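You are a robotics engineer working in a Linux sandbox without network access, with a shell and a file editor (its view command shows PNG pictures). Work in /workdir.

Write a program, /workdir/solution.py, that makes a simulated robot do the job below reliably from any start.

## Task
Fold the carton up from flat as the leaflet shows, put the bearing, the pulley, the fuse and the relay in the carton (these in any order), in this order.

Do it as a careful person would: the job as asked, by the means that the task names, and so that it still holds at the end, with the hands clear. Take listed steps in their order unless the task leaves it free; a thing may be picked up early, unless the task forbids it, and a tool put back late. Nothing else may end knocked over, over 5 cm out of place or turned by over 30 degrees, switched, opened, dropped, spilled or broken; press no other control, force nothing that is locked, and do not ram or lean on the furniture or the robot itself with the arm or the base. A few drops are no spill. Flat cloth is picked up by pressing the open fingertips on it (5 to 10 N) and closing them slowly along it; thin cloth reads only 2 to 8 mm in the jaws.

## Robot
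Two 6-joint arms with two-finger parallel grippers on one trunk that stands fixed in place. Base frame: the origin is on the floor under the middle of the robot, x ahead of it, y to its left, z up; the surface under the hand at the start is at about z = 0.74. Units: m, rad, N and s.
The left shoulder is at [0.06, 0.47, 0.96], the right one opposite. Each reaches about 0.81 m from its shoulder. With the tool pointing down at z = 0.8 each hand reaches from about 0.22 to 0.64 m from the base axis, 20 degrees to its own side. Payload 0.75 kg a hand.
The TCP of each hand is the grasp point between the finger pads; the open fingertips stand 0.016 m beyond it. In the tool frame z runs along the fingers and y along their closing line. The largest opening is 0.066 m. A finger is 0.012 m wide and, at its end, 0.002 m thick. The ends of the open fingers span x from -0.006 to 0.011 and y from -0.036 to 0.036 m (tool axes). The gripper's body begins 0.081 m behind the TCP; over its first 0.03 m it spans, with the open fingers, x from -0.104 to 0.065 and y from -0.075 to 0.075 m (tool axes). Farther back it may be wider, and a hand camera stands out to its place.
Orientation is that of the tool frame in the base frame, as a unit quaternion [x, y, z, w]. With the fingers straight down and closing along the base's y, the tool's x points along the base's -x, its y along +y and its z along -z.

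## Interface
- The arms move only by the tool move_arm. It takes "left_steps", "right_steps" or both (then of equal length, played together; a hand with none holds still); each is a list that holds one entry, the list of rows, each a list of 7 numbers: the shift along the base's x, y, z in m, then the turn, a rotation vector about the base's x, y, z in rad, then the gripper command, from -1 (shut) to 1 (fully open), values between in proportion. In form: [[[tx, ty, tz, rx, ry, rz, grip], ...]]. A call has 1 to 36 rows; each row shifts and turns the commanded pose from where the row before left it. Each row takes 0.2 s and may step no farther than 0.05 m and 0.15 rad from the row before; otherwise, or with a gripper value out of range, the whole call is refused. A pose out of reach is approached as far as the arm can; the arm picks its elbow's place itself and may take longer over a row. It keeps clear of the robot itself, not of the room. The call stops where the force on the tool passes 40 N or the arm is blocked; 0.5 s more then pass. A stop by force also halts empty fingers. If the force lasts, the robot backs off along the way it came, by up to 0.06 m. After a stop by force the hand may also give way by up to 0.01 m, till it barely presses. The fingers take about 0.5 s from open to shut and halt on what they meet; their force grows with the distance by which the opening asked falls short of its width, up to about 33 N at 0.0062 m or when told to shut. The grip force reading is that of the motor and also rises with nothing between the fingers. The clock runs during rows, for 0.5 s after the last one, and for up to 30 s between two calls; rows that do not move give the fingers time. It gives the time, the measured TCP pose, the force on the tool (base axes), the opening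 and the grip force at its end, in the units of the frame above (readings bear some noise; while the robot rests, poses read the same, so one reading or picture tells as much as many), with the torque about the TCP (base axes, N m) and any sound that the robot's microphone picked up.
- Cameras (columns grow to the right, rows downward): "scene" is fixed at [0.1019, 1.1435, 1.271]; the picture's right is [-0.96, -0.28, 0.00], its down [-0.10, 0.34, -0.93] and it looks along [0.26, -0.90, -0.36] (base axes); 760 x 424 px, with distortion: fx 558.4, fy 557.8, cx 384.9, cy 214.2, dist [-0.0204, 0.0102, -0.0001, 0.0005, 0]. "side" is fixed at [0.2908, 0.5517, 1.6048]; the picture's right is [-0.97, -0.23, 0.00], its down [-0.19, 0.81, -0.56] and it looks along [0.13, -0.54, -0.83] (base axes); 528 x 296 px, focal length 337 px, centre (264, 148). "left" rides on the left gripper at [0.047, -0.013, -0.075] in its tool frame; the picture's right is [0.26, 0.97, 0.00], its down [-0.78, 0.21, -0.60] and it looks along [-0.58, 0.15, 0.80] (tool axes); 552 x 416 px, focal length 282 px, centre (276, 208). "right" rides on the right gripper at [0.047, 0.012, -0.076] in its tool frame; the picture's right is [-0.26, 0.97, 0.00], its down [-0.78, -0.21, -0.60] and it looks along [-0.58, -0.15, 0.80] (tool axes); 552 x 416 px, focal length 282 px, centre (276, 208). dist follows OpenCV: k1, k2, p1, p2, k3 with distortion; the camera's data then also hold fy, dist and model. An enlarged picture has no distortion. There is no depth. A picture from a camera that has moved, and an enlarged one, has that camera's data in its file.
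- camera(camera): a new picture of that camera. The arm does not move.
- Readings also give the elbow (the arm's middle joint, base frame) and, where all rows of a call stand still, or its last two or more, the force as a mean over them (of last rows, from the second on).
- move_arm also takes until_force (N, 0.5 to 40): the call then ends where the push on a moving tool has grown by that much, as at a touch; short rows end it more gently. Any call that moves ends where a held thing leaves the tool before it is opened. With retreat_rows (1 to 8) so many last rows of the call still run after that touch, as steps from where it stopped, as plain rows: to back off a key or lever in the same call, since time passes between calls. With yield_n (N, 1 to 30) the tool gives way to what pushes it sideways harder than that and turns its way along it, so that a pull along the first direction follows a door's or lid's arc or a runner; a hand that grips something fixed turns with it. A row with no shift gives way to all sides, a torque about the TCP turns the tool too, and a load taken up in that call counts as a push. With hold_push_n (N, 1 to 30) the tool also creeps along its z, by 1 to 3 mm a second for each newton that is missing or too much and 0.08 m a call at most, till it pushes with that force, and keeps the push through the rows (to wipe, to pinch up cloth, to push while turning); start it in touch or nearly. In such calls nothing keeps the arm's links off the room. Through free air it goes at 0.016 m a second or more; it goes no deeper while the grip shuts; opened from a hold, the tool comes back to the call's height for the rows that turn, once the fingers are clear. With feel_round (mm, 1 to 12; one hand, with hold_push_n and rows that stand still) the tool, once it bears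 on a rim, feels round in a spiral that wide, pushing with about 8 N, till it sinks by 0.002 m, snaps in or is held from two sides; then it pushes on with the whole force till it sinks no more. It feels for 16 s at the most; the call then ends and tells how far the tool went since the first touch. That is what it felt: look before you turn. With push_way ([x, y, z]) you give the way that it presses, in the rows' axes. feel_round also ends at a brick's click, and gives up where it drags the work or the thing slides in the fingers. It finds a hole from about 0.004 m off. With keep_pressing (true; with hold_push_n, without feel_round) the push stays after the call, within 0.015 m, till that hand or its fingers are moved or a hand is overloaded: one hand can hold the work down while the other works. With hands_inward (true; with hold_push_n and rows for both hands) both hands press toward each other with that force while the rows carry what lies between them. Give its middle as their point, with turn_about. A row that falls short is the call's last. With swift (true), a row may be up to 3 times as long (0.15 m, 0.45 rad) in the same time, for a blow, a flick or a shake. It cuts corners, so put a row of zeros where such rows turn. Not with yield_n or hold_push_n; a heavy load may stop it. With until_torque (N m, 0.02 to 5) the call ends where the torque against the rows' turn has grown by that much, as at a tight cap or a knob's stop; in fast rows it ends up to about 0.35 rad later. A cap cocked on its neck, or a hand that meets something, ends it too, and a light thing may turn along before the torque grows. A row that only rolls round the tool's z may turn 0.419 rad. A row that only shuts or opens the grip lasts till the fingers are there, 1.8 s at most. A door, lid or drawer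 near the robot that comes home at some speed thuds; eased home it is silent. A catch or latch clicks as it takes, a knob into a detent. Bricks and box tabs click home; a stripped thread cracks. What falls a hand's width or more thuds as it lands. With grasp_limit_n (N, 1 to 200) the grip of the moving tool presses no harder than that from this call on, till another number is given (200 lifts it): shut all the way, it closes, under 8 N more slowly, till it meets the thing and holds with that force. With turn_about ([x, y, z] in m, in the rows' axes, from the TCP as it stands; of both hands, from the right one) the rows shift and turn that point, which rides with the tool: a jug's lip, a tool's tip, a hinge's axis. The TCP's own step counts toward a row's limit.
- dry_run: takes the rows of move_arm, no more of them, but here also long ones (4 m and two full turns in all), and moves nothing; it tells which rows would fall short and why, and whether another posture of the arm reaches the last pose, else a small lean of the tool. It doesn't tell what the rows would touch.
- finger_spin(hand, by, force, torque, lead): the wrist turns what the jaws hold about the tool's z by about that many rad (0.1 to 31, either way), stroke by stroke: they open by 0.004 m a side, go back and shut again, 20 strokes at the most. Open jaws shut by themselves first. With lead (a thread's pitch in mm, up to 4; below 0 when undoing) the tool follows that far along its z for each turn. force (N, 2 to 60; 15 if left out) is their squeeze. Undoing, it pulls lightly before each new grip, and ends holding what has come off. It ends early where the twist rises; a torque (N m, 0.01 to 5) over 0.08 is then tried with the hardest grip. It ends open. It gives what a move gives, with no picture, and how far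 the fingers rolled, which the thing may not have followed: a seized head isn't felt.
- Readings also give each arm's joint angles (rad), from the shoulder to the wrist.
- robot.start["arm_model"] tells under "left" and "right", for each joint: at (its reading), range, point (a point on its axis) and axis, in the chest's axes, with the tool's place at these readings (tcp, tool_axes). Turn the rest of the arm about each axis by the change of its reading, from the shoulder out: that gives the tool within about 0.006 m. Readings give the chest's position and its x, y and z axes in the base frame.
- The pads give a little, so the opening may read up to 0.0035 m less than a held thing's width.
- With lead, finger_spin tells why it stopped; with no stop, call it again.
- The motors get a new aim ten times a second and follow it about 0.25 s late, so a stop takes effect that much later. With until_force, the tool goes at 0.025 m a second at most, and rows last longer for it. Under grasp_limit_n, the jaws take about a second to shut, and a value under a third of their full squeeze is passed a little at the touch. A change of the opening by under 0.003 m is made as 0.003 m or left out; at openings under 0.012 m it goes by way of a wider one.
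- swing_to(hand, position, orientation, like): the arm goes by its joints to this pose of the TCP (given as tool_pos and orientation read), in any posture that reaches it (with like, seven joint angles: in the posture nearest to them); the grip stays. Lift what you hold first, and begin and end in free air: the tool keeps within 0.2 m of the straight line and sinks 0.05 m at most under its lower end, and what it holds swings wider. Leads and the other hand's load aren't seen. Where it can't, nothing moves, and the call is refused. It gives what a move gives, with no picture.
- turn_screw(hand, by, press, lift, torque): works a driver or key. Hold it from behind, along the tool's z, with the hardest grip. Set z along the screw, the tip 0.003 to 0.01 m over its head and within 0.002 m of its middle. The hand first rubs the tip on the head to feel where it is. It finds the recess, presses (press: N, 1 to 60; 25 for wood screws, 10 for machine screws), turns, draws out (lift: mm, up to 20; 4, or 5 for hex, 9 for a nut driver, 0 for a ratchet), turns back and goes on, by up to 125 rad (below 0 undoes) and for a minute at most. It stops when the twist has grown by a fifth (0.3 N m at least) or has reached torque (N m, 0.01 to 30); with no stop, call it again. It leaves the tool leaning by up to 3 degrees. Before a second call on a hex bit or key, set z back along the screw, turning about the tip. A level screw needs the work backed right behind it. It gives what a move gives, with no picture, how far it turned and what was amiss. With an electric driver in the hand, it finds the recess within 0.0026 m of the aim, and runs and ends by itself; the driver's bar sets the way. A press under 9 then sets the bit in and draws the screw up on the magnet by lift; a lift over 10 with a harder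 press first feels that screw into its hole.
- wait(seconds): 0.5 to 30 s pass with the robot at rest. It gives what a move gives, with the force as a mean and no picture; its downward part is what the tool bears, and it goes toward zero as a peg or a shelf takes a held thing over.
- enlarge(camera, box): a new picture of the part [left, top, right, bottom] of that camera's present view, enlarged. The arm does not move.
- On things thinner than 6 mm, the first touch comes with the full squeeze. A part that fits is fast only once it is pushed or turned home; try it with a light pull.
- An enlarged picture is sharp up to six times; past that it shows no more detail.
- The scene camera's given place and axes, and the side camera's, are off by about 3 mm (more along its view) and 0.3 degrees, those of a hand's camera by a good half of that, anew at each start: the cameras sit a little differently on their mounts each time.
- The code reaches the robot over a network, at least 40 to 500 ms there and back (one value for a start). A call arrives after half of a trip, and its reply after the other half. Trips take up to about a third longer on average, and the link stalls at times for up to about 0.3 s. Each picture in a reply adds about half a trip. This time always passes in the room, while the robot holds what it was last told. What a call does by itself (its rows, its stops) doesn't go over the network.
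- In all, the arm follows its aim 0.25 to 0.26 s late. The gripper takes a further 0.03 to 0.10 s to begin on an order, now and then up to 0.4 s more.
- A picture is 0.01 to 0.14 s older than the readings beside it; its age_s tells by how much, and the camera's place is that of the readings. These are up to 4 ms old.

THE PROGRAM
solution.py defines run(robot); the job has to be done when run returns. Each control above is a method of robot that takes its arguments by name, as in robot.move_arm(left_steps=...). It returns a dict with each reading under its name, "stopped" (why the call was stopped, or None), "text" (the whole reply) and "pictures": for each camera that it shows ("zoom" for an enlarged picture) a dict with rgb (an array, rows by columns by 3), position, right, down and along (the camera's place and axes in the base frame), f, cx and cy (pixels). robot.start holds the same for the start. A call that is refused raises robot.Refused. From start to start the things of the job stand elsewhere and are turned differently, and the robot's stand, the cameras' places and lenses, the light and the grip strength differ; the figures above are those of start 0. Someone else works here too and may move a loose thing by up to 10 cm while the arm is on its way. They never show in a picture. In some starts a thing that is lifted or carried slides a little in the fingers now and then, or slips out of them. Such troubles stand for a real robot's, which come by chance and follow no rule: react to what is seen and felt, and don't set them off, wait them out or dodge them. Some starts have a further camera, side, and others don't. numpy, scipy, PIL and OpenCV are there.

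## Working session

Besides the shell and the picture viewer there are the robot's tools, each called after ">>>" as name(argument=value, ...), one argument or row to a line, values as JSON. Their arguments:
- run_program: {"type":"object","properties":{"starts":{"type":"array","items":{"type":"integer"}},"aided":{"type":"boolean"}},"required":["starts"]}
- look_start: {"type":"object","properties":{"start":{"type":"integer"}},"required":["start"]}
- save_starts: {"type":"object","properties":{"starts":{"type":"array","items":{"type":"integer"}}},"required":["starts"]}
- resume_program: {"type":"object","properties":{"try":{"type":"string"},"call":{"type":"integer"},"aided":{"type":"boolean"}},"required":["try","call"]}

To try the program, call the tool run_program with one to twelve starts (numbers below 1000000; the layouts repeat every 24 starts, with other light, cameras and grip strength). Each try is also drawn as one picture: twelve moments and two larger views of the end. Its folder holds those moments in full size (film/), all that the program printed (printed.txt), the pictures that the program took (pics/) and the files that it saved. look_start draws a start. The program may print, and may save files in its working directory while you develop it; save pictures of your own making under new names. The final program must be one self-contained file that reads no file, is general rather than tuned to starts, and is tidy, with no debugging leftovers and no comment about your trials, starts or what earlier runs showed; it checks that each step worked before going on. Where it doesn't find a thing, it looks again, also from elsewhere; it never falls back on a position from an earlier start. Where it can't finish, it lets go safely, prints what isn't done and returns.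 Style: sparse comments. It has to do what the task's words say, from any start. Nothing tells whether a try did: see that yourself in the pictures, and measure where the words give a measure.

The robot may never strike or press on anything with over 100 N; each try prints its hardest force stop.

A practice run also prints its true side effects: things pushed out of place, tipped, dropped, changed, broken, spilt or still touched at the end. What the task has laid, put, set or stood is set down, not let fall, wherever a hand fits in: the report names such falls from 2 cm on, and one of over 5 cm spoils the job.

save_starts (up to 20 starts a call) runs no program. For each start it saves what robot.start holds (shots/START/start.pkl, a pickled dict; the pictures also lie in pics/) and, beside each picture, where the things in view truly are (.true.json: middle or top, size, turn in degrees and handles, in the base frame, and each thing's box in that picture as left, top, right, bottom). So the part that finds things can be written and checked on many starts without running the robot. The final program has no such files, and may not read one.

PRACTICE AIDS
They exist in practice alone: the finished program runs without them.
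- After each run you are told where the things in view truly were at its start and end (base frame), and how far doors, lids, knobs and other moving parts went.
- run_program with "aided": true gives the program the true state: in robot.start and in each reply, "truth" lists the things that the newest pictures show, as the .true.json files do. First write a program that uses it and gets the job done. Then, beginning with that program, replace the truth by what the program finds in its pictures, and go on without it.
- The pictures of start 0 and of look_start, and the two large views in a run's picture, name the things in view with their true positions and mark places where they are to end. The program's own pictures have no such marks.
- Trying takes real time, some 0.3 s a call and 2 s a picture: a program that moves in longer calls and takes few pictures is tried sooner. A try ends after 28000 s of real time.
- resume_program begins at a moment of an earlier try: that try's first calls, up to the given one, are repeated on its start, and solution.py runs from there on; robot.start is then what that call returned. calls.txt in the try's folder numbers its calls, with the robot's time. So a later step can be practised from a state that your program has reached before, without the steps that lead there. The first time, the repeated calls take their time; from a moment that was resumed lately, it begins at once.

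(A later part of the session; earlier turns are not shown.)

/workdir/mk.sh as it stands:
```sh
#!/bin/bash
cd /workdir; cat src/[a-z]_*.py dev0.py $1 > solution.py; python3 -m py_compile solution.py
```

View /workdir/runs/077_start176/film.png

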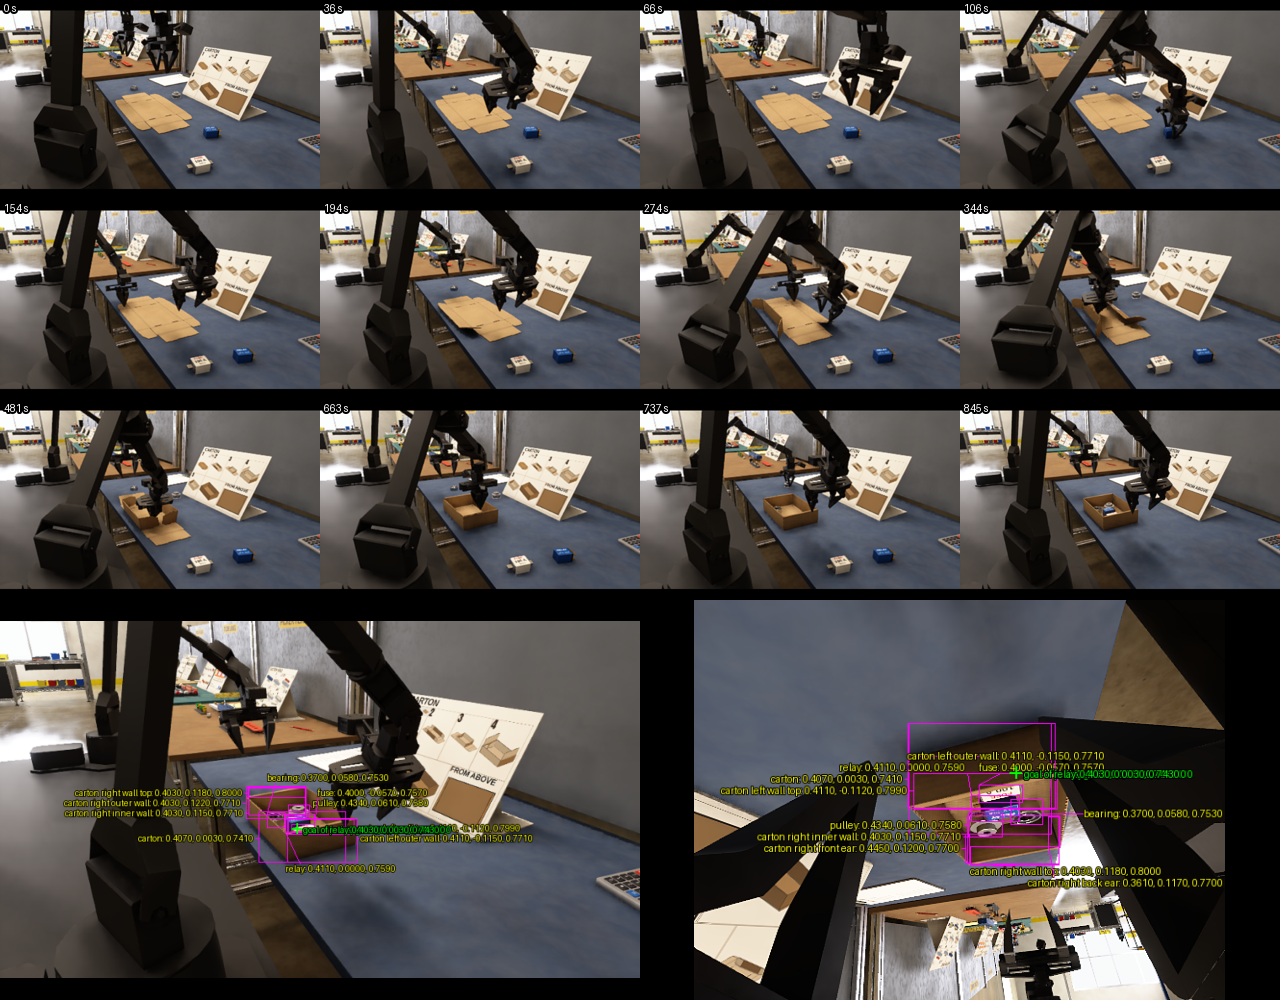

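```bash
cd /workdir; ls runs/077_start175; head -5 runs/077_start175/calls.txt | cut -c1-250; for s in 168 169 170 171 172 173 174 175 176 177 178 179; do echo $s $(grep -c -i "click" runs/077_start$s/calls.txt) $(grep -c -i "thud" runs/077_start$s/calls.txt); done; grep -n -i "click\|thud\|stopp" runs/077_start175/calls.txt | cut -c1-250
```

```text
calls.txt
film
film.png
pics
printed.txt
solution.py
1 0.1 s camera
2 9.7 s move_arm
3 9.8 s camera
4 10.8 s camera
5 16.0 s move_arm
168 0 0
169 0 0
170 0 0
171 0 0
172 0 0
173 0 0
174 0 0
175 0 0
176 0 0
177 0 0
178 0 0
179 0 0
```

```bash
cd /workdir; ls runs/077_start175/pics | grep png | tail -50 | tr '\n' ' '; echo; sed -n '385,520p' runs/077_start175/calls.txt | awk '{printf "%s:%s%s ", $1,$2,substr($4,1,1)}'; cat mont.py
```

```text
307_right.png 311_left.png 312_right.png 318_right.png 322_left.png 323_right.png 329_left.png 340_left.png 349_left.png 369_left.png 370_right.png 379_left.png 380_right.png 384_right.png 395_right.png 404_right.png 421_left.png 422_right.png 436_left.png 437_right.png 445_left.png 446_right.png 451_right.png 459_right.png 473_left.png 474_right.png 479_right.png 495_left.png 496_right.png 501_right.png 515_left.png 516_right.png 524_left.png 529_right.png 543_left.png 545_left.png 550_right.png 562_left.png 566_right.png 571_left.png 584_left.png 587_right.png 592_left.png 599_right.png 604_left.png 617_right.png 620_left.png 622_left.png 624_left.png 628_right.png 
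385:660.5m 386:662.7m 387:664.1m 388:664.2c 389:664.4c 390:669.3m 391:670.5m 392:671.4m 393:673.4m 394:674.6m 395:677.6m 396:677.7c 397:677.9c 398:681.4m 399:682.6m 400:683.4m 401:684.8m 402:684.9c 403:691.0m 404:693.3m 405:694.9m 406:696.3m 407:697.7m 408:699.8m 409:703.9m 410:704.0c 411:709.0m 412:711.7m 413:713.1m 414:714.6m 415:715.7m 416:716.7m 417:717.6m 418:719.0m 419:723.3m 420:724.8m 421:727.6m 422:729.0m 423:729.1c 424:729.4c 425:734.3m 426:735.5m 427:736.3m 428:737.7m 429:737.8c 430:743.9m 431:746.5m 432:747.9m 433:749.5m 434:751.1m 435:752.1m 436:753.9m 437:754.9m 438:756.1m 439:757.6m 440:761.8m 441:763.2m 442:766.3m 443:767.7m 444:767.8c 445:767.9c 446:773.2m 447:774.4m 448:775.2m 449:776.6m 450:776.7c 451:782.5m 452:785.1m 453:786.5m 454:787.9m 455:788.9m 456:789.9m 457:791.7m 458:792.7m 459:793.6m 460:794.8m 461:795.8m 462:800.5m 463:800.6c 464:800.8c 465:804.4m 466:805.6m 467:806.4m 468:807.2m 469:808.2m 470:810.5m 471:813.9m 472:814.0c 473:815.9m 474:817.5m 475:819.4m 476:820.8m 477:820.9c 478:823.1m 479:826.3m 480:827.9m 481:828.7m 482:829.5m 483:830.4m 484:831.1m 485:832.0m 486:832.8m 487:834.8m 488:836.6m 489:839.6m 490:839.7c 491:843.0m 492:843.1c 493:845.2m 494:846.8m 495:848.7m 496:850.1m 497:850.2c 498:852.4m 499:855.6m 500:857.2m 501:858.0m 502:858.8m 503:859.6m 504:860.4m 505:861.2m 506:863.0m 507:864.8m 508:867.8m 509:867.9c 510:870.5m 511:874.3m 512:874.4c 513:878.0m 514:879.5m 515:881.4m 516:882.8m 517:882.9c 518:885.0m 519:889.1m 520:890.7m import cv2,glob,numpy as np,sys
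def mont(fs,out,cols=4,w=480):
    ims=[]
    for f in fs:
        im=cv2.imread(f) if isinstance(f,str) else f
        h=int(w*0.75) if any(k in str(fs) for k in('left','right')) and isinstance(f,str) else int(w*im.shape[0]/im.shape[1])
        s=min(w/im.shape[1],h/im.shape[0]); im=cv2.resize(im,(int(im.shape[1]*s),int(im.shape[0]*s)),interpolation=cv2.INTER_AREA)
        if isinstance(f,str): cv2.putText(im,f.split('/')[-1][:-4],(4,14),0,0.5,(0,255,0),1)
        ims.append(im)
    H=max(i.shape[0] for i in ims)
    ims=[cv2.copyMakeBorder(i,0,H-i.shape[0],0,w-i.shape[1],0) for i in ims]
    while len(ims)%cols: ims.append(ims[0]*0)
    cv2.imwrite(out,np.vstack([np.hstack(ims[i:i+cols]) for i in range(0,len(ims),cols)]))
if __name__=='__main__':
    cols,w=int(sys.argv[1]),int(sys.argv[2])
    mont([f for f in sys.argv[3:] if '/000_' not in f],'v/a.png',cols,w)
```

View /workdir/runs/077_start175/film.png

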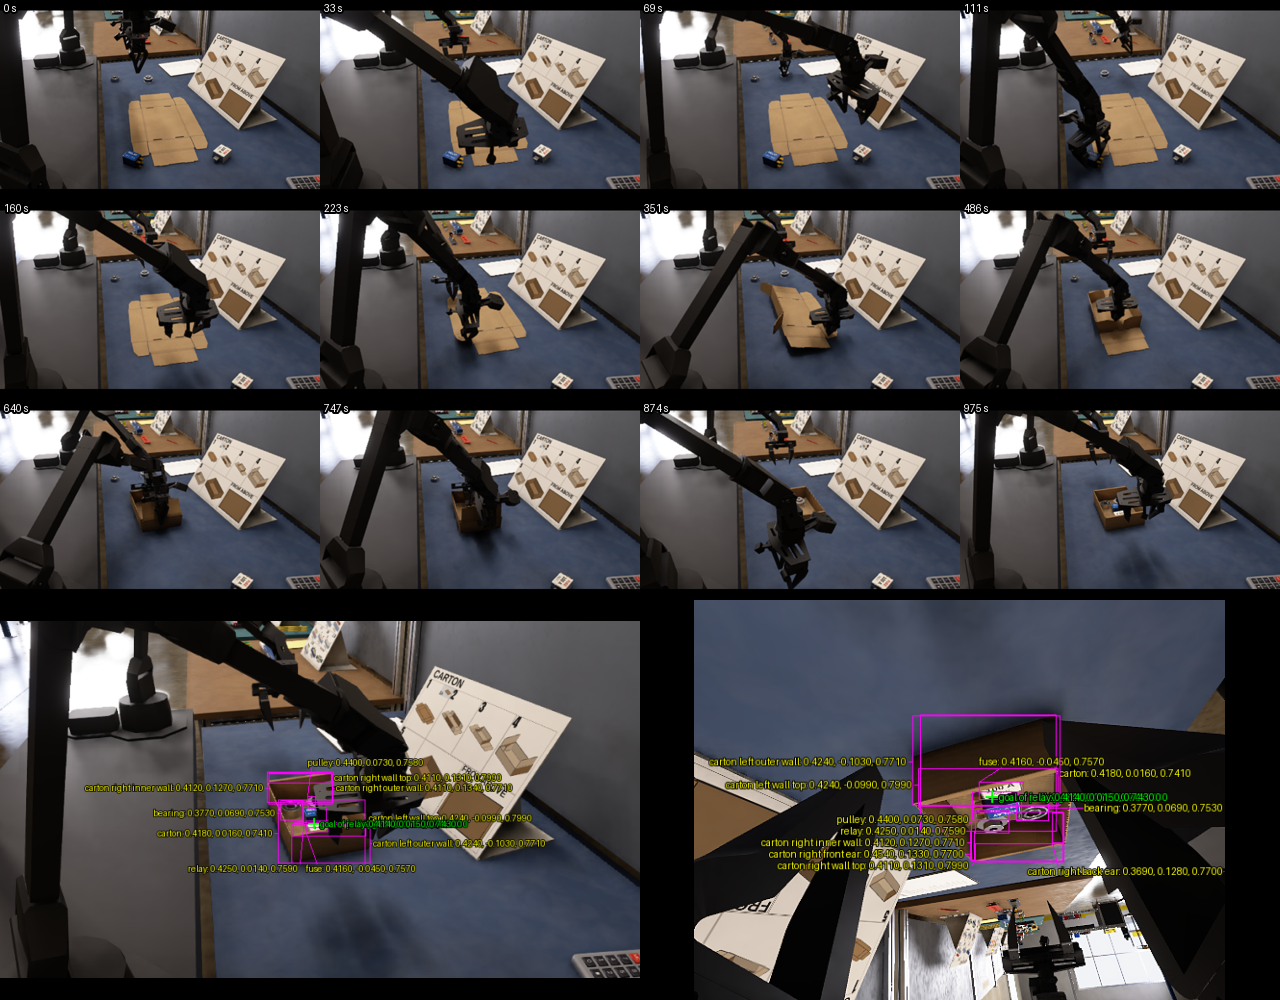

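```bash
cd /workdir; P=runs/077_start175/pics; python3 mont.py 4 400 $P/395_right.png $P/404_right.png $P/421_left.png $P/422_right.png $P/436_left.png $P/445_left.png $P/473_left.png $P/495_left.png $P/515_left.png $P/516_right.png $P/620_left.png $P/622_left.png; sed -n '340,384p' runs/077_start175/calls.txt | awk '{printf "%s:%s%s ", $1,$2,substr($4,1,1)}'
```

```text
340:585.8m 341:586.6m 342:587.6m 343:590.0m 344:591.5m 345:593.3m 346:595.1m 347:596.5m 348:600.5m 349:600.6c 350:606.5m 351:608.8m 352:610.4m 353:611.8m 354:613.2m 355:615.2m 356:619.3m 357:619.4c 358:624.4m 359:627.0m 360:628.4m 361:630.4m 362:631.4m 363:632.4m 364:634.2m 365:635.2m 366:636.0m 367:636.8m 368:637.6m 369:638.4m 370:639.6m 371:640.9m 372:645.5m 373:645.6c 374:645.8c 375:649.9m 376:651.1m 377:651.9m 378:652.7m 379:653.5m 380:654.5m 381:655.3m 382:656.1m 383:657.5m 384:659.1m 
```

View /workdir/v/a.png

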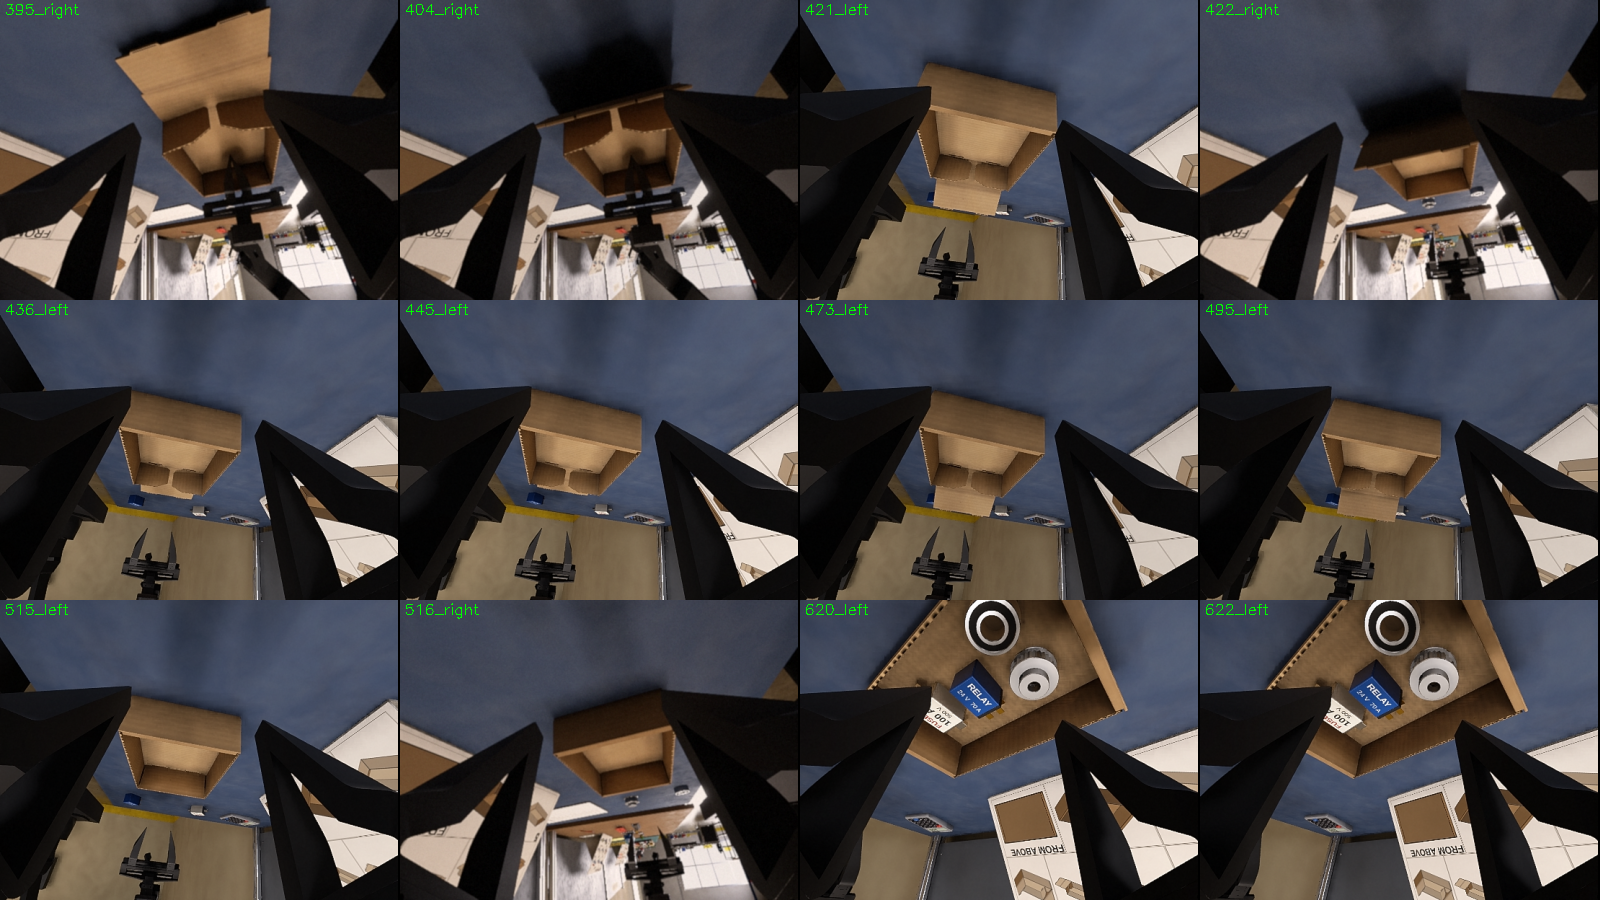

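```bash
cd /workdir; cat h1.py; echo ------; cat dev0.py; echo ------; cat x4.py; echo -----; cat mid.py; cat runs/077_start175/pics/421_left.json | head -c 700
```

```text
# offline replay of looks: python3 h1.py RUN... ; prints errors against truth
from dv import *
def short(k): return {'wall':lambda:'xbf'[k[1]]+'w','ear':lambda:'xrl'[k[1]]+'xbf'[k[2]]+'e'}.get(k[0],lambda:'xrl'[k[1]]+{'outer':'ow','top':'wt','inner':'iw'}[k[0]])()
def tangles(T):
    flip=abs(T['carton']['yaw']-90)<60; tr=str.maketrans('lrfb','rlbf') if flip else {}
    return {''.join(w[0] for w in n.split()[1:]).translate(tr):t['now'] for n,t in T.items() if 'now' in t}
SH=[0]
_r=Carton.refine
def rf(s,*a):
    r=_r(s,*a); SH[0]=r[2]; return r
Carton.refine=rf
def edge_of(D): return [s['edge'] for s in D['states'].values()][-1]
def replay(D,i,doubts=None,narms=None,verbose=False):
    r=D['recs'][i]; narms=narms or r['narms']; doubts=r['doubts'] if doubts is None else doubts
    views=[viewof(D,x['n'])[0].within(edge_of(D)) for x in D['recs'][i-narms+1:i+1]]
    C=Carton(); C.state=dict(r['state']); ok=C.fit(views,doubts,narms==1); T=r['truth']; A=tangles(T)
    e=(np.array([C['x'],C['y']])-T['carton']['centre'][:2])*1e3
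    bad=[f"{short(k)}={C[k]:.0f}/{A[short(k)]:.0f}" for d in doubts for k in d[0] if verbose or (abs(C[k]-A[short(k)])>6 and k[0] not in('top','inner'))]
    return ok,SH[0],e,(C['yaw']-T['carton']['yaw'])%180,bad,C,views
if __name__=='__main__':
  for run in sys.argv[1:]:
    D=load(run); out=[]; R=[(r['n'],r['narms'],*replay(D,i)[:5]) for i,r in enumerate(D['recs']) if 'doubts' in r]
    med=np.median([x[4] for x in R],0)
    for n,na,ok,q,e,y,bad in R:
        if not ok or q<0.85 or norm(e-med)>2 or bad: out.append(f"{n}/{na}{'' if ok else ' FAIL'} q{q:.2f} e{norm(e-med):.0f} "+' '.join(bad))
    print(run,len(R),med.round(1),' | '.join(out))
------


# ---- dev shim
import pickle,time,sys
LOG=open('log.txt','w'); RECS=[]; TRACE=[]; KNOWN={}; CALLS=[0]; VERBOSE=[1]; STATES={}
def log(*a):
    print(*[np.round(x,4).tolist() if isinstance(x,(np.ndarray,list,tuple,float,np.floating)) else x for x in a],file=LOG,flush=True)
_print=print
def print(*a,**k):
    if 'file' not in k: _print('PRINT',*a,file=LOG,flush=True)
    _print(*a,**k)
def mm(x): return np.round(np.asarray(x)*1000).astype(int).tolist()
def angles():
    T=KNOWN; flip='carton' in T and abs(T['carton']['yaw']-90)<60; tr=str.maketrans('lrfb','rlbf') if flip else {}
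    return ' '.join(f"{n}={a:.0f}" for n,a in sorted((''.join(w[0] for w in n.split()[1:]).translate(tr),t['now']) for n,t in T.items() if 'now' in t) if abs(a)>2.5)
def tpose():
    t=KNOWN.get('carton'); return f"c={mm(t['centre'][:2])} {t['yaw']%180-90:.0f}"+(f" tilt{t['tilt']}" if t['tilt'] else '') if t else ''
def short(k): return 'xlr'[0]*0+(k if isinstance(k,str) else {'wall':lambda:'xbf'[k[1]]+'w','ear':lambda:'xrl'[k[1]]+'xbf'[k[2]]+'e'}.get(k[0],lambda:'xrl'[k[1]]+{'outer':'ow','top':'wt','inner':'iw'}[k[0]])())
_take=Rig.take
def take(s,r):
    CALLS[0]+=1; KNOWN.update({t['name']:t for t in r.get('truth',[])}); s.last=r; _take(s,r)
    if r['stopped']: log('STOP',CALLS[0],r['stopped'])
    ex=[l for l in r['text'].split('\n') if l.startswith('heard')]
    if ex: log('  TXT',CALLS[0],*ex)
    for a in s.arms: TRACE.append((a.name,r['t'],a.command,a.aim.copy(),a.q.copy(),a.heading.copy(),a.bias.copy(),np.array(a.push),np.r_[a.force,r[a.name+'_wrist_torque']],CALLS[0],a.opening))
    return r
Rig.take=take
def view(s,arm):
    r=s.robot.camera(camera=arm.name); CALLS[0]+=1; KNOWN.update({t['name']:t for t in r.get('truth',[])}); v=View(r['pictures'][arm.name],arm)
    RECS.append(dict(n=CALLS[0],h=arm.name,pic=v.picture,q=arm.q.copy(),reading=arm.reading,off=arm.offset.copy(),mount=arm.mount.copy(),truth=dict(KNOWN),opening=arm.opening,state=dict(B[0].carton.state))); return v
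Rig.view=view
B=[None]; P=[None]
def wrap(cls,name,after=None,before=None):
    f=getattr(cls,name)
    def g(s,*a,**k):
        if before: before(s,*a,**k)
        r=f(s,*a,**k)
        if after: after(s,r,*a,**k)
        return r
    setattr(cls,name,g)
def nm(a): return [getattr(x,'name',x) for x in a]
def at(f):
    p=f.carton.local(f.arm.tip(f.toward))*1000; return np.round([p[0]*f.arm.side,p[1],p[2]-f.ground*1000]).astype(int).tolist()
def fgo(f,r,*pts,**k):
    if VERBOSE[0]>1: h=f.rig.other(f.arm); h=h if h.holding else None; log('   ',np.round(pts[-1][:3]).astype(int).tolist(),'at',at(f),'w%.0f'%(f.arm.opening*1e3),f.arm.force.round().astype(int).tolist(),int(norm(h.force)) if h else '',angles())
wrap(Finger,'go',fgo)
wrap(Finger,'plant',lambda f,r,*a:log('  plant',at(f),'ground %.1f'%(f.ground*1e3),'F',int(norm(f.arm.force))))
wrap(Folder,'press',lambda s,r,spots,lean:log('  press',*[f"{a.name[0]} z{(a.tip()[2]-TABLE)*1e3:.1f} v{s.carton.local(a.tip())[1]*1e3:.0f} F{a.force.round().astype(int).tolist()} r{a.stretch(*a.pose()):.2f}" for a in spots],angles()))
for n in 'lift_ear','pull_wall','flatten_ear','overfold_wall','fold_ear','push_wall','lift_flap','raise_end','roll_end','seat_end':
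    wrap(Folder,n,lambda s,r,*a,n=n:log(CALLS[0],n,*nm(a),'' if r is None else r,'|',angles()))
_refine=Carton.refine; SHARE=[0,0,None]
def refine(s,*a):
    r=_refine(s,*a); SHARE[:]=r[2],sum(len(m[0]) for m in r[1]),r[0]; return r
Carton.refine=refine
def looked(b,r,arms,*doubts):
    c=b.carton; creases=[k for d in doubts for k in d[0]]; RECS[-1]['doubts']=doubts; RECS[-1]['narms']=len(arms)
    log(CALLS[0],'look',''.join(a.name[0] for a in arms),mm([c['x'],c['y']]),'%.1f z%.1f q%.2f n%d'%(c['yaw'],SHARE[2]['z']*1e3,*SHARE[:2]),*['%s=%.0f'%(short(k),c[k]) for k in creases],'|',tpose(),angles(True) if creases else '')
wrap(Bench,'look',looked)
def snap(b,what,*a,**k):
    log('==',CALLS[0],what); STATES[CALLS[0]]=dict(state=dict(b.carton.state),edge=b.table_edge,arms=[dict(offset=a.offset,mount=a.mount,bias=a.bias.copy(),command=a.command,aim=a.aim.copy(),heading=a.heading.copy(),width=a.width) for a in b.rig.arms],parts=[(p.place,p.yaw) for p in P[0].parts] if P[0] else [],table=np.packbits(P[0].table).tobytes() if P[0] else None)
wrap(Bench,'insist',before=snap)
_init=Bench.__init__
def init(s,robot): _init(s,robot); B[0]=s; KNOWN.update({t['name']:t for t in robot.start.get('truth',[])})
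Bench.__init__=init
_cal=calibrate
def calibrate(*a):
    r=_cal(*a)
    if len(r)>7 or VERBOSE[0]>1: log('cal',r.round(1))
    return r
def save(robot):
    pickle.dump(dict(start=robot.start,recs=RECS,trace=TRACE,states=STATES),open('recs.pkl','wb'))
_move=Rig.move
def rmove(s,ways,*a,**k):
    _move(s,ways,*a,**k)
    if VERBOSE[0] and sys._getframe(1).f_code.co_name=='rock':
        a=list(ways)[0]; c=B[0].carton; p=c.local(a.tip())*1000; z=a.pose()[1][:,2]
        log('    rock',[round(p[0]*a.side),round(p[2])],'lean %.0f w%.1f'%(np.degrees(np.arcsin(-a.side*z@c.u)),a.opening*1e3),a.force.round().astype(int).tolist(),angles())
Rig.move=rmove
_angles=angles; LASTA=[set()]
def angles(full=False):
    now=_angles().split(); 
    if full: LASTA[0]=set(now); return ' '.join(now)
    gone=[n+'=0' for n in {x.split('=')[0] for x in LASTA[0]}-{x.split('=')[0] for x in now}]
    out=[x for x in now if x not in LASTA[0]]+gone; LASTA[0]=set(now); return ' '.join(out)

wrap(Packer,'__init__',lambda s,r,*a:P.__setitem__(0,s))
def tp(n):
    t=KNOWN.get(n); return f"{mm(t['centre'])} {t['yaw']%180:.0f}"+(f" tilt{t['tilt']}" if t.get('tilt') else '') if t else ''
wrap(Packer,'confirm',lambda s,r,p,pl:log(CALLS[0],'confirm',p.name,*([mm(p.place[:2]),int(p.yaw%180)] if r else ['NO',mm(pl[:2])]),'|',tp(p.name)))
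wrap(Packer,'survey',lambda s,r,si:log(CALLS[0],'survey',*[f"{p.name[0]}{sc:.2f}{(pl[:2]*100).round().astype(int).tolist()}" for p,sc,pl,y in r]))
wrap(Packer,'explore',lambda s,r:log('edge',s.bench.table_edge))
wrap(Packer,'pick',lambda s,r,p:log(CALLS[0],'pick',p.name,'tip',mm(r[0].tip()-TABLE*Z),'lean %.0f w%.1f'%(np.degrees(np.arccos(-r[2][2,2])),r[0].opening*1e3),r[0].force.round().astype(int).tolist()))
def sd(s,r,*a,**k):
    if sys._getframe(3).f_code.co_name=='set_down':
        for arm in a[0]: log(CALLS[0],'down',mm(arm.tip()-TABLE*Z),'local',mm(B[0].carton.local(arm.tip())[:2]),'w%.1f'%(arm.opening*1e3),arm.force.round().astype(int).tolist())
wrap(Rig,'touch_down',sd)

wrap(Packer,'lies_inside',lambda s,r,p:log(CALLS[0],'inside',p.name,mm(p.place[:2]),'|',tp(p.name)) if r else None)
def sd2(s,r,*a,**k):
    if sys._getframe(2).f_code.co_name=='seat_end':
        for arm in a[0]: log('  seat',mm(B[0].carton.local(arm.tip())),arm.force.round().astype(int).tolist(),angles())
wrap(Rig,'touch_down',sd2)
------
_run=run
def run(robot):
    VERBOSE[0]=2
    wrap(Bench,'find_blank',before=lambda *a:CALLS.__setitem__(0,CALLS[0]+1))
    try: _run(robot)
    finally: save(robot)
-----
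# usage: mid.py RUN stepcall call body.py : like mkr, but the arms' commands are those after `call`
import sys,glob,pickle,numpy as np,subprocess
run,step,call,body=sys.argv[1],sys.argv[2],int(sys.argv[3]),sys.argv[4]
D=pickle.load(open(sorted(glob.glob(f'runs/{run}*'))[0]+'/recs.pkl','rb'))
T={t[0]:dict(command=[t[2][0].tolist(),t[2][1].tolist()],aim=t[3].tolist(),heading=t[5].tolist(),bias=t[6].tolist(),width=float(t[10]),push=t[7].tolist()) for t in D['trace'] if t[9]==call}
S={k:float(v) for k,v in [r for r in D['recs'] if r['n']>call][0]['state'].items()}
open('y_m.py','w').write(f'''
def restore_mid(robot):
    b,k=restore(robot); b.carton.state={S!r}
    for a in b.rig.arms:
        s={T!r}[a.name]; a.command=tuple(map(np.array,s['command'])); a.aim,a.heading,a.bias=(np.array(s[x]) for x in ('aim','heading','bias')); a.width=s['width']; a.push=np.array(s['push'])
        off,a.offset=a.offset,np.zeros(6); a.load=a.inverse(*a.command,a.aim)-a.inverse(*a.command_for(a.aim),a.aim); a.offset=off
    return b,k
'''+open(body).read())
subprocess.run(['python3','mkr.py',run,step,'y_m.py'],stdout=subprocess.DEVNULL)
{"position": [0.3803, 0.3357, 0.929], "right": [0.9631, 0.2436, -0.1145], "down": [0.2176, -0.4548, 0.8636], "along": [0.1583, -0.8567, -0.491], "f": 282.2, "cx": 276.0, "cy": 208.0, "age_s": 0.04}
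```

```bash
cd /workdir; ./mk.sh x4.py; cat dv.py; cat mkr.py; cat sm.sh
```

```text
import pickle,json,glob,time,sys
exec(''.join(open(f).read() for f in sorted(glob.glob('/workdir/src/[a-z]_*.py'))))
def draw(C,view,state,matches=None):
    im=view.picture['rgb'][...,::-1].copy()
    for p in C.polygons(state): cv2.polylines(im,[np.clip(view.project(p)*8,-3e4,3e4).round().astype(np.int32)],True,(0,0,255),1,cv2.LINE_AA,3)
    if matches is not None:
        for p in matches[2]: cv2.circle(im,tuple(int(round(x)) for x in p),1,(0,255,0),-1)
    return im
def mont(ims,cols=4,w=400,out='v/a.png'):
    ims=[cv2.resize(i,(w,int(i.shape[0]*w/i.shape[1])),interpolation=cv2.INTER_AREA) for i in ims]; H=max(i.shape[0] for i in ims)
    ims=[np.pad(i,((0,H-i.shape[0]),(0,0),(0,0))) for i in ims]; ims+=[ims[0]*0]*(-len(ims)%cols)
    cv2.imwrite('/workdir/'+out,np.vstack([np.hstack(ims[i:i+cols]) for i in range(0,len(ims),cols)]))
np.set_printoptions(suppress=True,linewidth=170,precision=2)
def load(run):
    D=pickle.load(open(sorted(glob.glob(f'/workdir/runs/{run}*'))[0]+'/recs.pkl','rb')); D['arms']={n:Arm(D['start'],n) for n in('left','right')}; return D
def viewof(D,n):
    r=min(D['recs'],key=lambda r:abs(r['n']-n)); a=D['arms'][r['h']]; a.q,a.reading,a.offset,a.mount,a.opening=r['q'],r['reading'],r['off'],r['mount'],r['opening']; return View(r['pic'],a),r
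def kinds(v): return np.dstack([(v.kind<0)*200,(v.kind==0)*90,(v.kind>0)*200]).astype(np.uint8)
# usage: mkr.py RUN stepcall body.py  -> builds solution.py that restores the bench; prints the call to resume at
import sys,glob,pickle,numpy as np,subprocess,re
run,call,body=sys.argv[1],int(sys.argv[2]),sys.argv[3]
d=sorted(glob.glob(f'runs/{run}*'))[0]; D=pickle.load(open(d+'/recs.pkl','rb')); S=D['states'][call]
import zlib
if S.get('table'): S['table']=zlib.compress(S['table'])
def plain(x):
    if isinstance(x,dict): return {k:plain(v) for k,v in x.items()}
    if isinstance(x,(list,tuple)): return [plain(v) for v in x]
    if isinstance(x,np.ndarray): return x.tolist()
    if isinstance(x,np.generic): return x.item()
    return x
open('x_r.py','w').write(f'''
SAVED={plain(S)!r}
def restore(robot):
    b=Bench(robot); b.carton.state=dict(SAVED['state']); b.table_edge=SAVED['edge']
    for a,s in zip(b.rig.arms,SAVED['arms']):
        a.offset,a.mount,a.bias=(np.array(s[k]) for k in ('offset','mount','bias'))
        if 'command' in s: a.command=tuple(map(np.array,s['command'])); a.aim=np.array(s['aim']); a.heading=np.array(s['heading']); a.width=s['width']
    k=Packer(b)
    for p,(place,yaw,*_) in zip(k.parts,SAVED['parts']): p.place,p.yaw=(None if place is None else np.array(place)),yaw
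    if SAVED.get('table'):
        import zlib; k.table=np.unpackbits(np.frombuffer(zlib.decompress(SAVED['table']),np.uint8))[:k.table.size].reshape(k.table.shape)>0
    return b,k
'''+open(body).read())
subprocess.run(['./mk.sh','x_r.py'])
L=open(d+'/calls.txt').read().split('\n'); print(d); print('\n'.join(l[:90] for l in L if re.match(r'\s*(\d+)',l) and abs(int(re.match(r'\s*(\d+)',l).group(1))-call)<4))
#!/bin/bash
# summary of all logs of a run number
for d in /workdir/runs/$1*; do echo "## $(basename $d) calls $(wc -l < $d/calls.txt) $(grep -h '^edge' $d/log.txt)"; awk '/^==/{c=$2} /^[0-9]+ /{c=$1} /^STOP/&&!/left the tool/{print substr($0,1,90)} /^PRINT/{print c, substr($0,7,130)}' $d/log.txt | sed 's/Trying to //; s/(the readings.*//'; grep -A12 Traceback $d/printed.txt; done
```

>>> run_program(
  starts=[175,179],
  aided=true,
)

```text
start 175: the program ran to its end; ended at 1252 s after 771 calls; force stops 1, the hardest at 40 N; side effects: fuse was let fall 4 cm into its place; picture: runs/078_start175/film.png
truly, at the start (base frame, m): carton middle [0.424, -0.059, 0.741], turned 86.0 degrees; bearing middle [0.265, 0.394, 0.75], turned -20.0 degrees; carton inside top [0.42, -0.058, 0.743], turned 86.0 degrees; pulley middle [0.443, 0.343, 0.755], turned -75.0 degrees; fuse middle [0.557, -0.304, 0.754], turned -150.0 degrees; relay middle [0.277, -0.263, 0.756], turned -42.0 degrees; carton right back ear middle [0.331, 0.098, 0.741], turned to 0.0 degrees (shut 90.0, open 0.0); carton left back ear middle [0.309, -0.2, 0.741], turned to 0.0 degrees (shut 90.0, open 0.0); carton back wall middle [0.319, -0.051, 0.741], turned to 0.0 degrees (shut 90.0, open 0.0); carton right wall top middle [0.438, 0.121, 0.741], turned to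 0.0 degrees (shut 90.0, open 0.0); carton right inner wall middle [0.44, 0.152, 0.741], turned to 0.0 degrees (shut 90.0, open 0.0); carton right outer wall middle [0.435, 0.088, 0.741], turned to 0.0 degrees (shut 90.0, open 0.0); carton left outer wall middle [0.413, -0.206, 0.741], turned to 0.0 degrees (shut 90.0, open 0.0); carton left wall top middle [0.411, -0.238, 0.741], turned to 0.0 degrees (shut 90.0, open 0.0); carton left inner wall middle [0.409, -0.27, 0.741], turned to 0.0 degrees (shut 90.0, open 0.0); carton left front ear middle [0.517, -0.215, 0.741], turned to 0.0 degrees (shut 90.0, open 0.0)
truly, at the end (base frame, m): carton middle [0.404, 0.032, 0.741], turned 91.0 degrees; bearing middle [0.363, 0.084, 0.753], turned 2.0 degrees; carton inside top [0.4, 0.032, 0.743], turned 91.0 degrees; pulley middle [0.428, 0.086, 0.758], turned -55.0 degrees; fuse middle [0.57, -0.467, 0.76], turned -159.0 degrees; relay middle [0.407, 0.027, 0.759], turned 1.0 degrees; carton right wall top middle [0.402, 0.148, 0.799], turned to 91.0 degrees (shut 90.0, open 0.0); carton left wall top middle [0.405, -0.083, 0.799], turned to 91.7 degrees (shut 90.0, open 0.0); carton right outer wall middle [0.402, 0.151, 0.771], turned to 89.5 degrees (shut 90.0, open 0.0); carton left outer wall middle [0.406, -0.086, 0.771], turned to 89.5 degrees (shut 90.0, open 0.0); carton right inner wall middle [0.402, 0.144, 0.771], turned to 88.3 degrees (shut 90.0, open 0.0); carton right front ear middle [0.445, 0.148, 0.77], turned to 89.6 degrees (shut 90.0, open 0.0); carton right back ear middle [0.36, 0.147, 0.77], turned to 89.6 degrees (shut 90.0, open 0.0); carton left inner wall middle [0.405, -0.079, 0.771], turned to 87.6 degrees (shut 90.0, open 0.0); carton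 left back ear middle [0.363, -0.083, 0.77], turned to 89.6 degrees (shut 90.0, open 0.0); carton left front ear middle [0.448, -0.082, 0.77], turned to 89.6 degrees (shut 90.0, open 0.0)
truly, parts that move: carton right back ear turns from 90 (shut) to 0 (open) degrees: 0 at the start, -73.3 to 91.9 on the way, 89.6 at the end; carton left back ear turns from 90 (shut) to 0 (open) degrees: 0 at the start, -73.3 to 90 on the way, 89.6 at the end; carton back wall turns from 90 (shut) to 0 (open) degrees: 0 at the start, 0 to 159.9 on the way, 89.3 at the end; carton right wall top turns from 90 (shut) to 0 (open) degrees: 0 at the start, -12.2 to 99.3 on the way, 91 at the end; carton right inner wall turns from 90 (shut) to 0 (open) degrees: 0 at the start, -8.3 to 111.9 on the way, 88.3 at the end; carton right outer wall turns from 90 (shut) to 0 (open) degrees: 0 at the start, -0.2 to 90.6 on the way, 89.5 at the end; carton left outer wall turns from 90 (shut) to 0 (open) degrees: 0 at the start, -2.3 to 90.5 on the way, 89.5 at the end; carton left wall top turns from 90 (shut) to 0 (open) degrees: 0 at the start, -12.3 to 99.8 on the way, 91.7 at the end
Trying to move the pulley aside: the jaws missed the pulley.
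Trying to move the relay aside: stopped in row 3 (right hand): the held thing left the tool.
Trying to raise the front wall: stopped in row 2 (right hand): the force on the tool passed its limit at 40 N (the readings are from after the stop).
Trying to roll the left end over: the end sprang open.
Trying to roll the right end over: the end sprang open.
Trying to put the fuse in the carton: stopped in row 6 (right hand): the held thing left the tool.
Trying to put the fuse in the carton: the fuse is not to be seen.
Trying to put the fuse in the carton: the fuse is not to be seen.
Trying to put the fuse in the carton: the fuse is not to be seen.
Trying to put the fuse in the carton: the fuse is not to be seen.
Trying to put the fuse in the carton: the fuse is not to be seen.
Trying to put the fuse in the carton: the fuse is not to be seen.
Not done: put the fuse in the carton.

start 179: the program ran to its end; ended at 838 s after 463 calls; force stops 0; side effects: none; picture: runs/078_start179/film.png
truly, at the start (base frame, m): carton middle [0.491, -0.047, 0.741], turned 97.0 degrees; bearing middle [0.455, 0.407, 0.75], turned 85.0 degrees; carton inside top [0.487, -0.048, 0.743], turned 97.0 degrees; pulley middle [0.501, 0.31, 0.755], turned 110.0 degrees; fuse middle [0.485, -0.372, 0.754], turned 13.0 degrees; relay middle [0.371, -0.32, 0.756], turned -169.0 degrees; carton right back ear middle [0.37, 0.089, 0.741], turned to 0.0 degrees (shut 90.0, open 0.0); carton right wall top middle [0.47, 0.131, 0.741], turned to 0.0 degrees (shut 90.0, open 0.0); carton right inner wall middle [0.466, 0.163, 0.741], turned to 0.0 degrees (shut 90.0, open 0.0); carton left back ear middle [0.405, -0.208, 0.741], turned to 0.0 degrees (shut 90.0, open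 0.0); carton right outer wall middle [0.474, 0.099, 0.741], turned to 0.0 degrees (shut 90.0, open 0.0); carton back wall middle [0.386, -0.06, 0.741], turned to 0.0 degrees (shut 90.0, open 0.0); carton left outer wall middle [0.509, -0.194, 0.741], turned to 0.0 degrees (shut 90.0, open 0.0); carton left wall top middle [0.512, -0.226, 0.741], turned to 0.0 degrees (shut 90.0, open 0.0); carton left inner wall middle [0.516, -0.257, 0.741], turned to 0.0 degrees (shut 90.0, open 0.0); carton right front ear middle [0.577, 0.114, 0.741], turned to 0.0 degrees (shut 90.0, open 0.0)
truly, at the end (base frame, m): carton middle [0.402, 0.0, 0.741], turned 94.0 degrees; bearing middle [0.361, 0.055, 0.753], turned 97.0 degrees; carton inside top [0.398, -0.001, 0.743], turned 94.0 degrees; pulley middle [0.426, 0.059, 0.758], turned 121.0 degrees; fuse middle [0.402, -0.062, 0.757], turned 3.0 degrees; relay middle [0.391, -0.005, 0.759], turned -176.0 degrees; carton right wall top middle [0.394, 0.115, 0.799], turned to 92.3 degrees (shut 90.0, open 0.0); carton left wall top middle [0.41, -0.115, 0.799], turned to 91.8 degrees (shut 90.0, open 0.0); carton right outer wall middle [0.394, 0.118, 0.771], turned to 89.5 degrees (shut 90.0, open 0.0); carton left outer wall middle [0.411, -0.118, 0.771], turned to 89.5 degrees (shut 90.0, open 0.0); carton right inner wall middle [0.394, 0.111, 0.771], turned to 87.0 degrees (shut 90.0, open 0.0); carton right front ear middle [0.436, 0.118, 0.77], turned to 89.6 degrees (shut 90.0, open 0.0); carton left inner wall middle [0.41, -0.111, 0.771], turned to 87.5 degrees (shut 90.0, open 0.0); carton right back ear middle [0.352, 0.112, 0.77], turned to 89.6 degrees (shut 90.0, open 0.0); carton left back ear middle [0.368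, -0.118, 0.77], turned to 89.6 degrees (shut 90.0, open 0.0); carton left front ear middle [0.452, -0.112, 0.77], turned to 89.6 degrees (shut 90.0, open 0.0)
truly, parts that move: carton right back ear turns from 90 (shut) to 0 (open) degrees: 0 at the start, -75.1 to 90.1 on the way, 89.6 at the end; carton right wall top turns from 90 (shut) to 0 (open) degrees: 0 at the start, 0 to 99.1 on the way, 92.3 at the end; carton right inner wall turns from 90 (shut) to 0 (open) degrees: 0 at the start, -0.2 to 110.2 on the way, 87 at the end; carton left back ear turns from 90 (shut) to 0 (open) degrees: 0 at the start, -75.1 to 90 on the way, 89.6 at the end; carton right outer wall turns from 90 (shut) to 0 (open) degrees: 0 at the start, -0.2 to 90.5 on the way, 89.5 at the end; carton back wall turns from 90 (shut) to 0 (open) degrees: 0 at the start, 0 to 160.4 on the way, 89.3 at the end; carton left outer wall turns from 90 (shut) to 0 (open) degrees: 0 at the start, -2.6 to 90.5 on the way, 89.5 at the end; carton left wall top turns from 90 (shut) to 0 (open) degrees: 0 at the start, 0 to 98.8 on the way, 91.8 at the end
Trying to put the bearing in the carton: the jaws missed the bearing.
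The carton is folded and holds all four parts.
```

```bash
cd /workdir; ./sm.sh 078_start175 | head -20; grep -n "^==" runs/078_start175/log.txt | tr '\n' ';' | cut -c1-1500; echo; awk '/== .* put the fuse/{f=1} f' runs/078_start175/log.txt | head -14 | cut -c1-200
```

```text
## 078_start175 calls 771 edge 0.2
29 move the pulley aside: the jaws missed the pulley.
77 move the relay aside: stopped in row 3 (right hand): the held thing left the tool.
STOP 150 stopped in row 2 (right hand): the force on the tool passed its limit at 40 N (th
147 raise the front wall: stopped in row 2 (right hand): the force on the tool passed its limit at 40 N 
362 roll the left end over: the end sprang open.
458 roll the right end over: the end sprang open.
557 put the fuse in the carton: stopped in row 6 (right hand): the held thing left the tool.
592 put the fuse in the carton: the fuse is not to be seen.
624 put the fuse in the carton: the fuse is not to be seen.
658 put the fuse in the carton: the fuse is not to be seen.
690 put the fuse in the carton: the fuse is not to be seen.
731 put the fuse in the carton: the fuse is not to be seen.
767 put the fuse in the carton: the fuse is not to be seen.
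767 Not done: put the fuse in the carton.
1:== 0 find the blank;7:== 16 look over the table;10:== 25 move the bearing aside;12:== 27 move the pulley aside;18:== 48 move the relay aside;29:== 102 move the fuse aside;36:== 131 raise the front wall;83:== 207 raise the back wall;123:== 266 fold the left front ear in;131:== 276 fold the left back ear in;139:== 286 fold the right front ear in;147:== 296 fold the right back ear in;155:== 306 roll the left end over;248:== 416 roll the right end over;311:== 490 put the bearing in the carton;317:== 510 put the pulley in the carton;323:== 529 put the relay in the carton;329:== 549 put the fuse in the carton;359:== 692 put the bearing in the carton;361:== 694 put the pulley in the carton;363:== 696 put the relay in the carton;365:== 698 put the fuse in the carton;

== 549 put the fuse in the carton
552 confirm fuse [554, -425] 30 | [551, -430, 754] 30
555 pick fuse tip [554, -424, 5] lean 0 w39.4 [-8, -2, 4]
557 look l [403, 33] 1.1 z-0.4 q0.95 n300 | c=[404, 32] 1 
STOP 558 stopped in row 6 (right hand): the held thing left the tool; the commanded pose is now the measured one
PRINT Trying to put the fuse in the carton: stopped in row 6 (right hand): the held thing left the tool.
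564 confirm fuse NO [553, -424] | [570, -467, 760] 21 tilt90
573 survey f0.84[58, -46] p0.80[59, -46] f0.72[58, -46] p0.68[59, -47]
575 confirm fuse NO [578, -463] | [570, -467, 760] 21 tilt90
577 confirm fuse NO [580, -462] | [570, -467, 760] 21 tilt90
592 survey p0.87[43, 9] p0.72[59, -46] p0.67[79, -52]
PRINT Trying to put the fuse in the carton: the fuse is not to be seen.
596 confirm fuse NO [553, -424] | [570, -467, 760] 21 tilt90
605 survey f0.84[58, -46] p0.81[59, -46] f0.71[58, -46] p0.69[59, -46] p0.67[83, 42]
```

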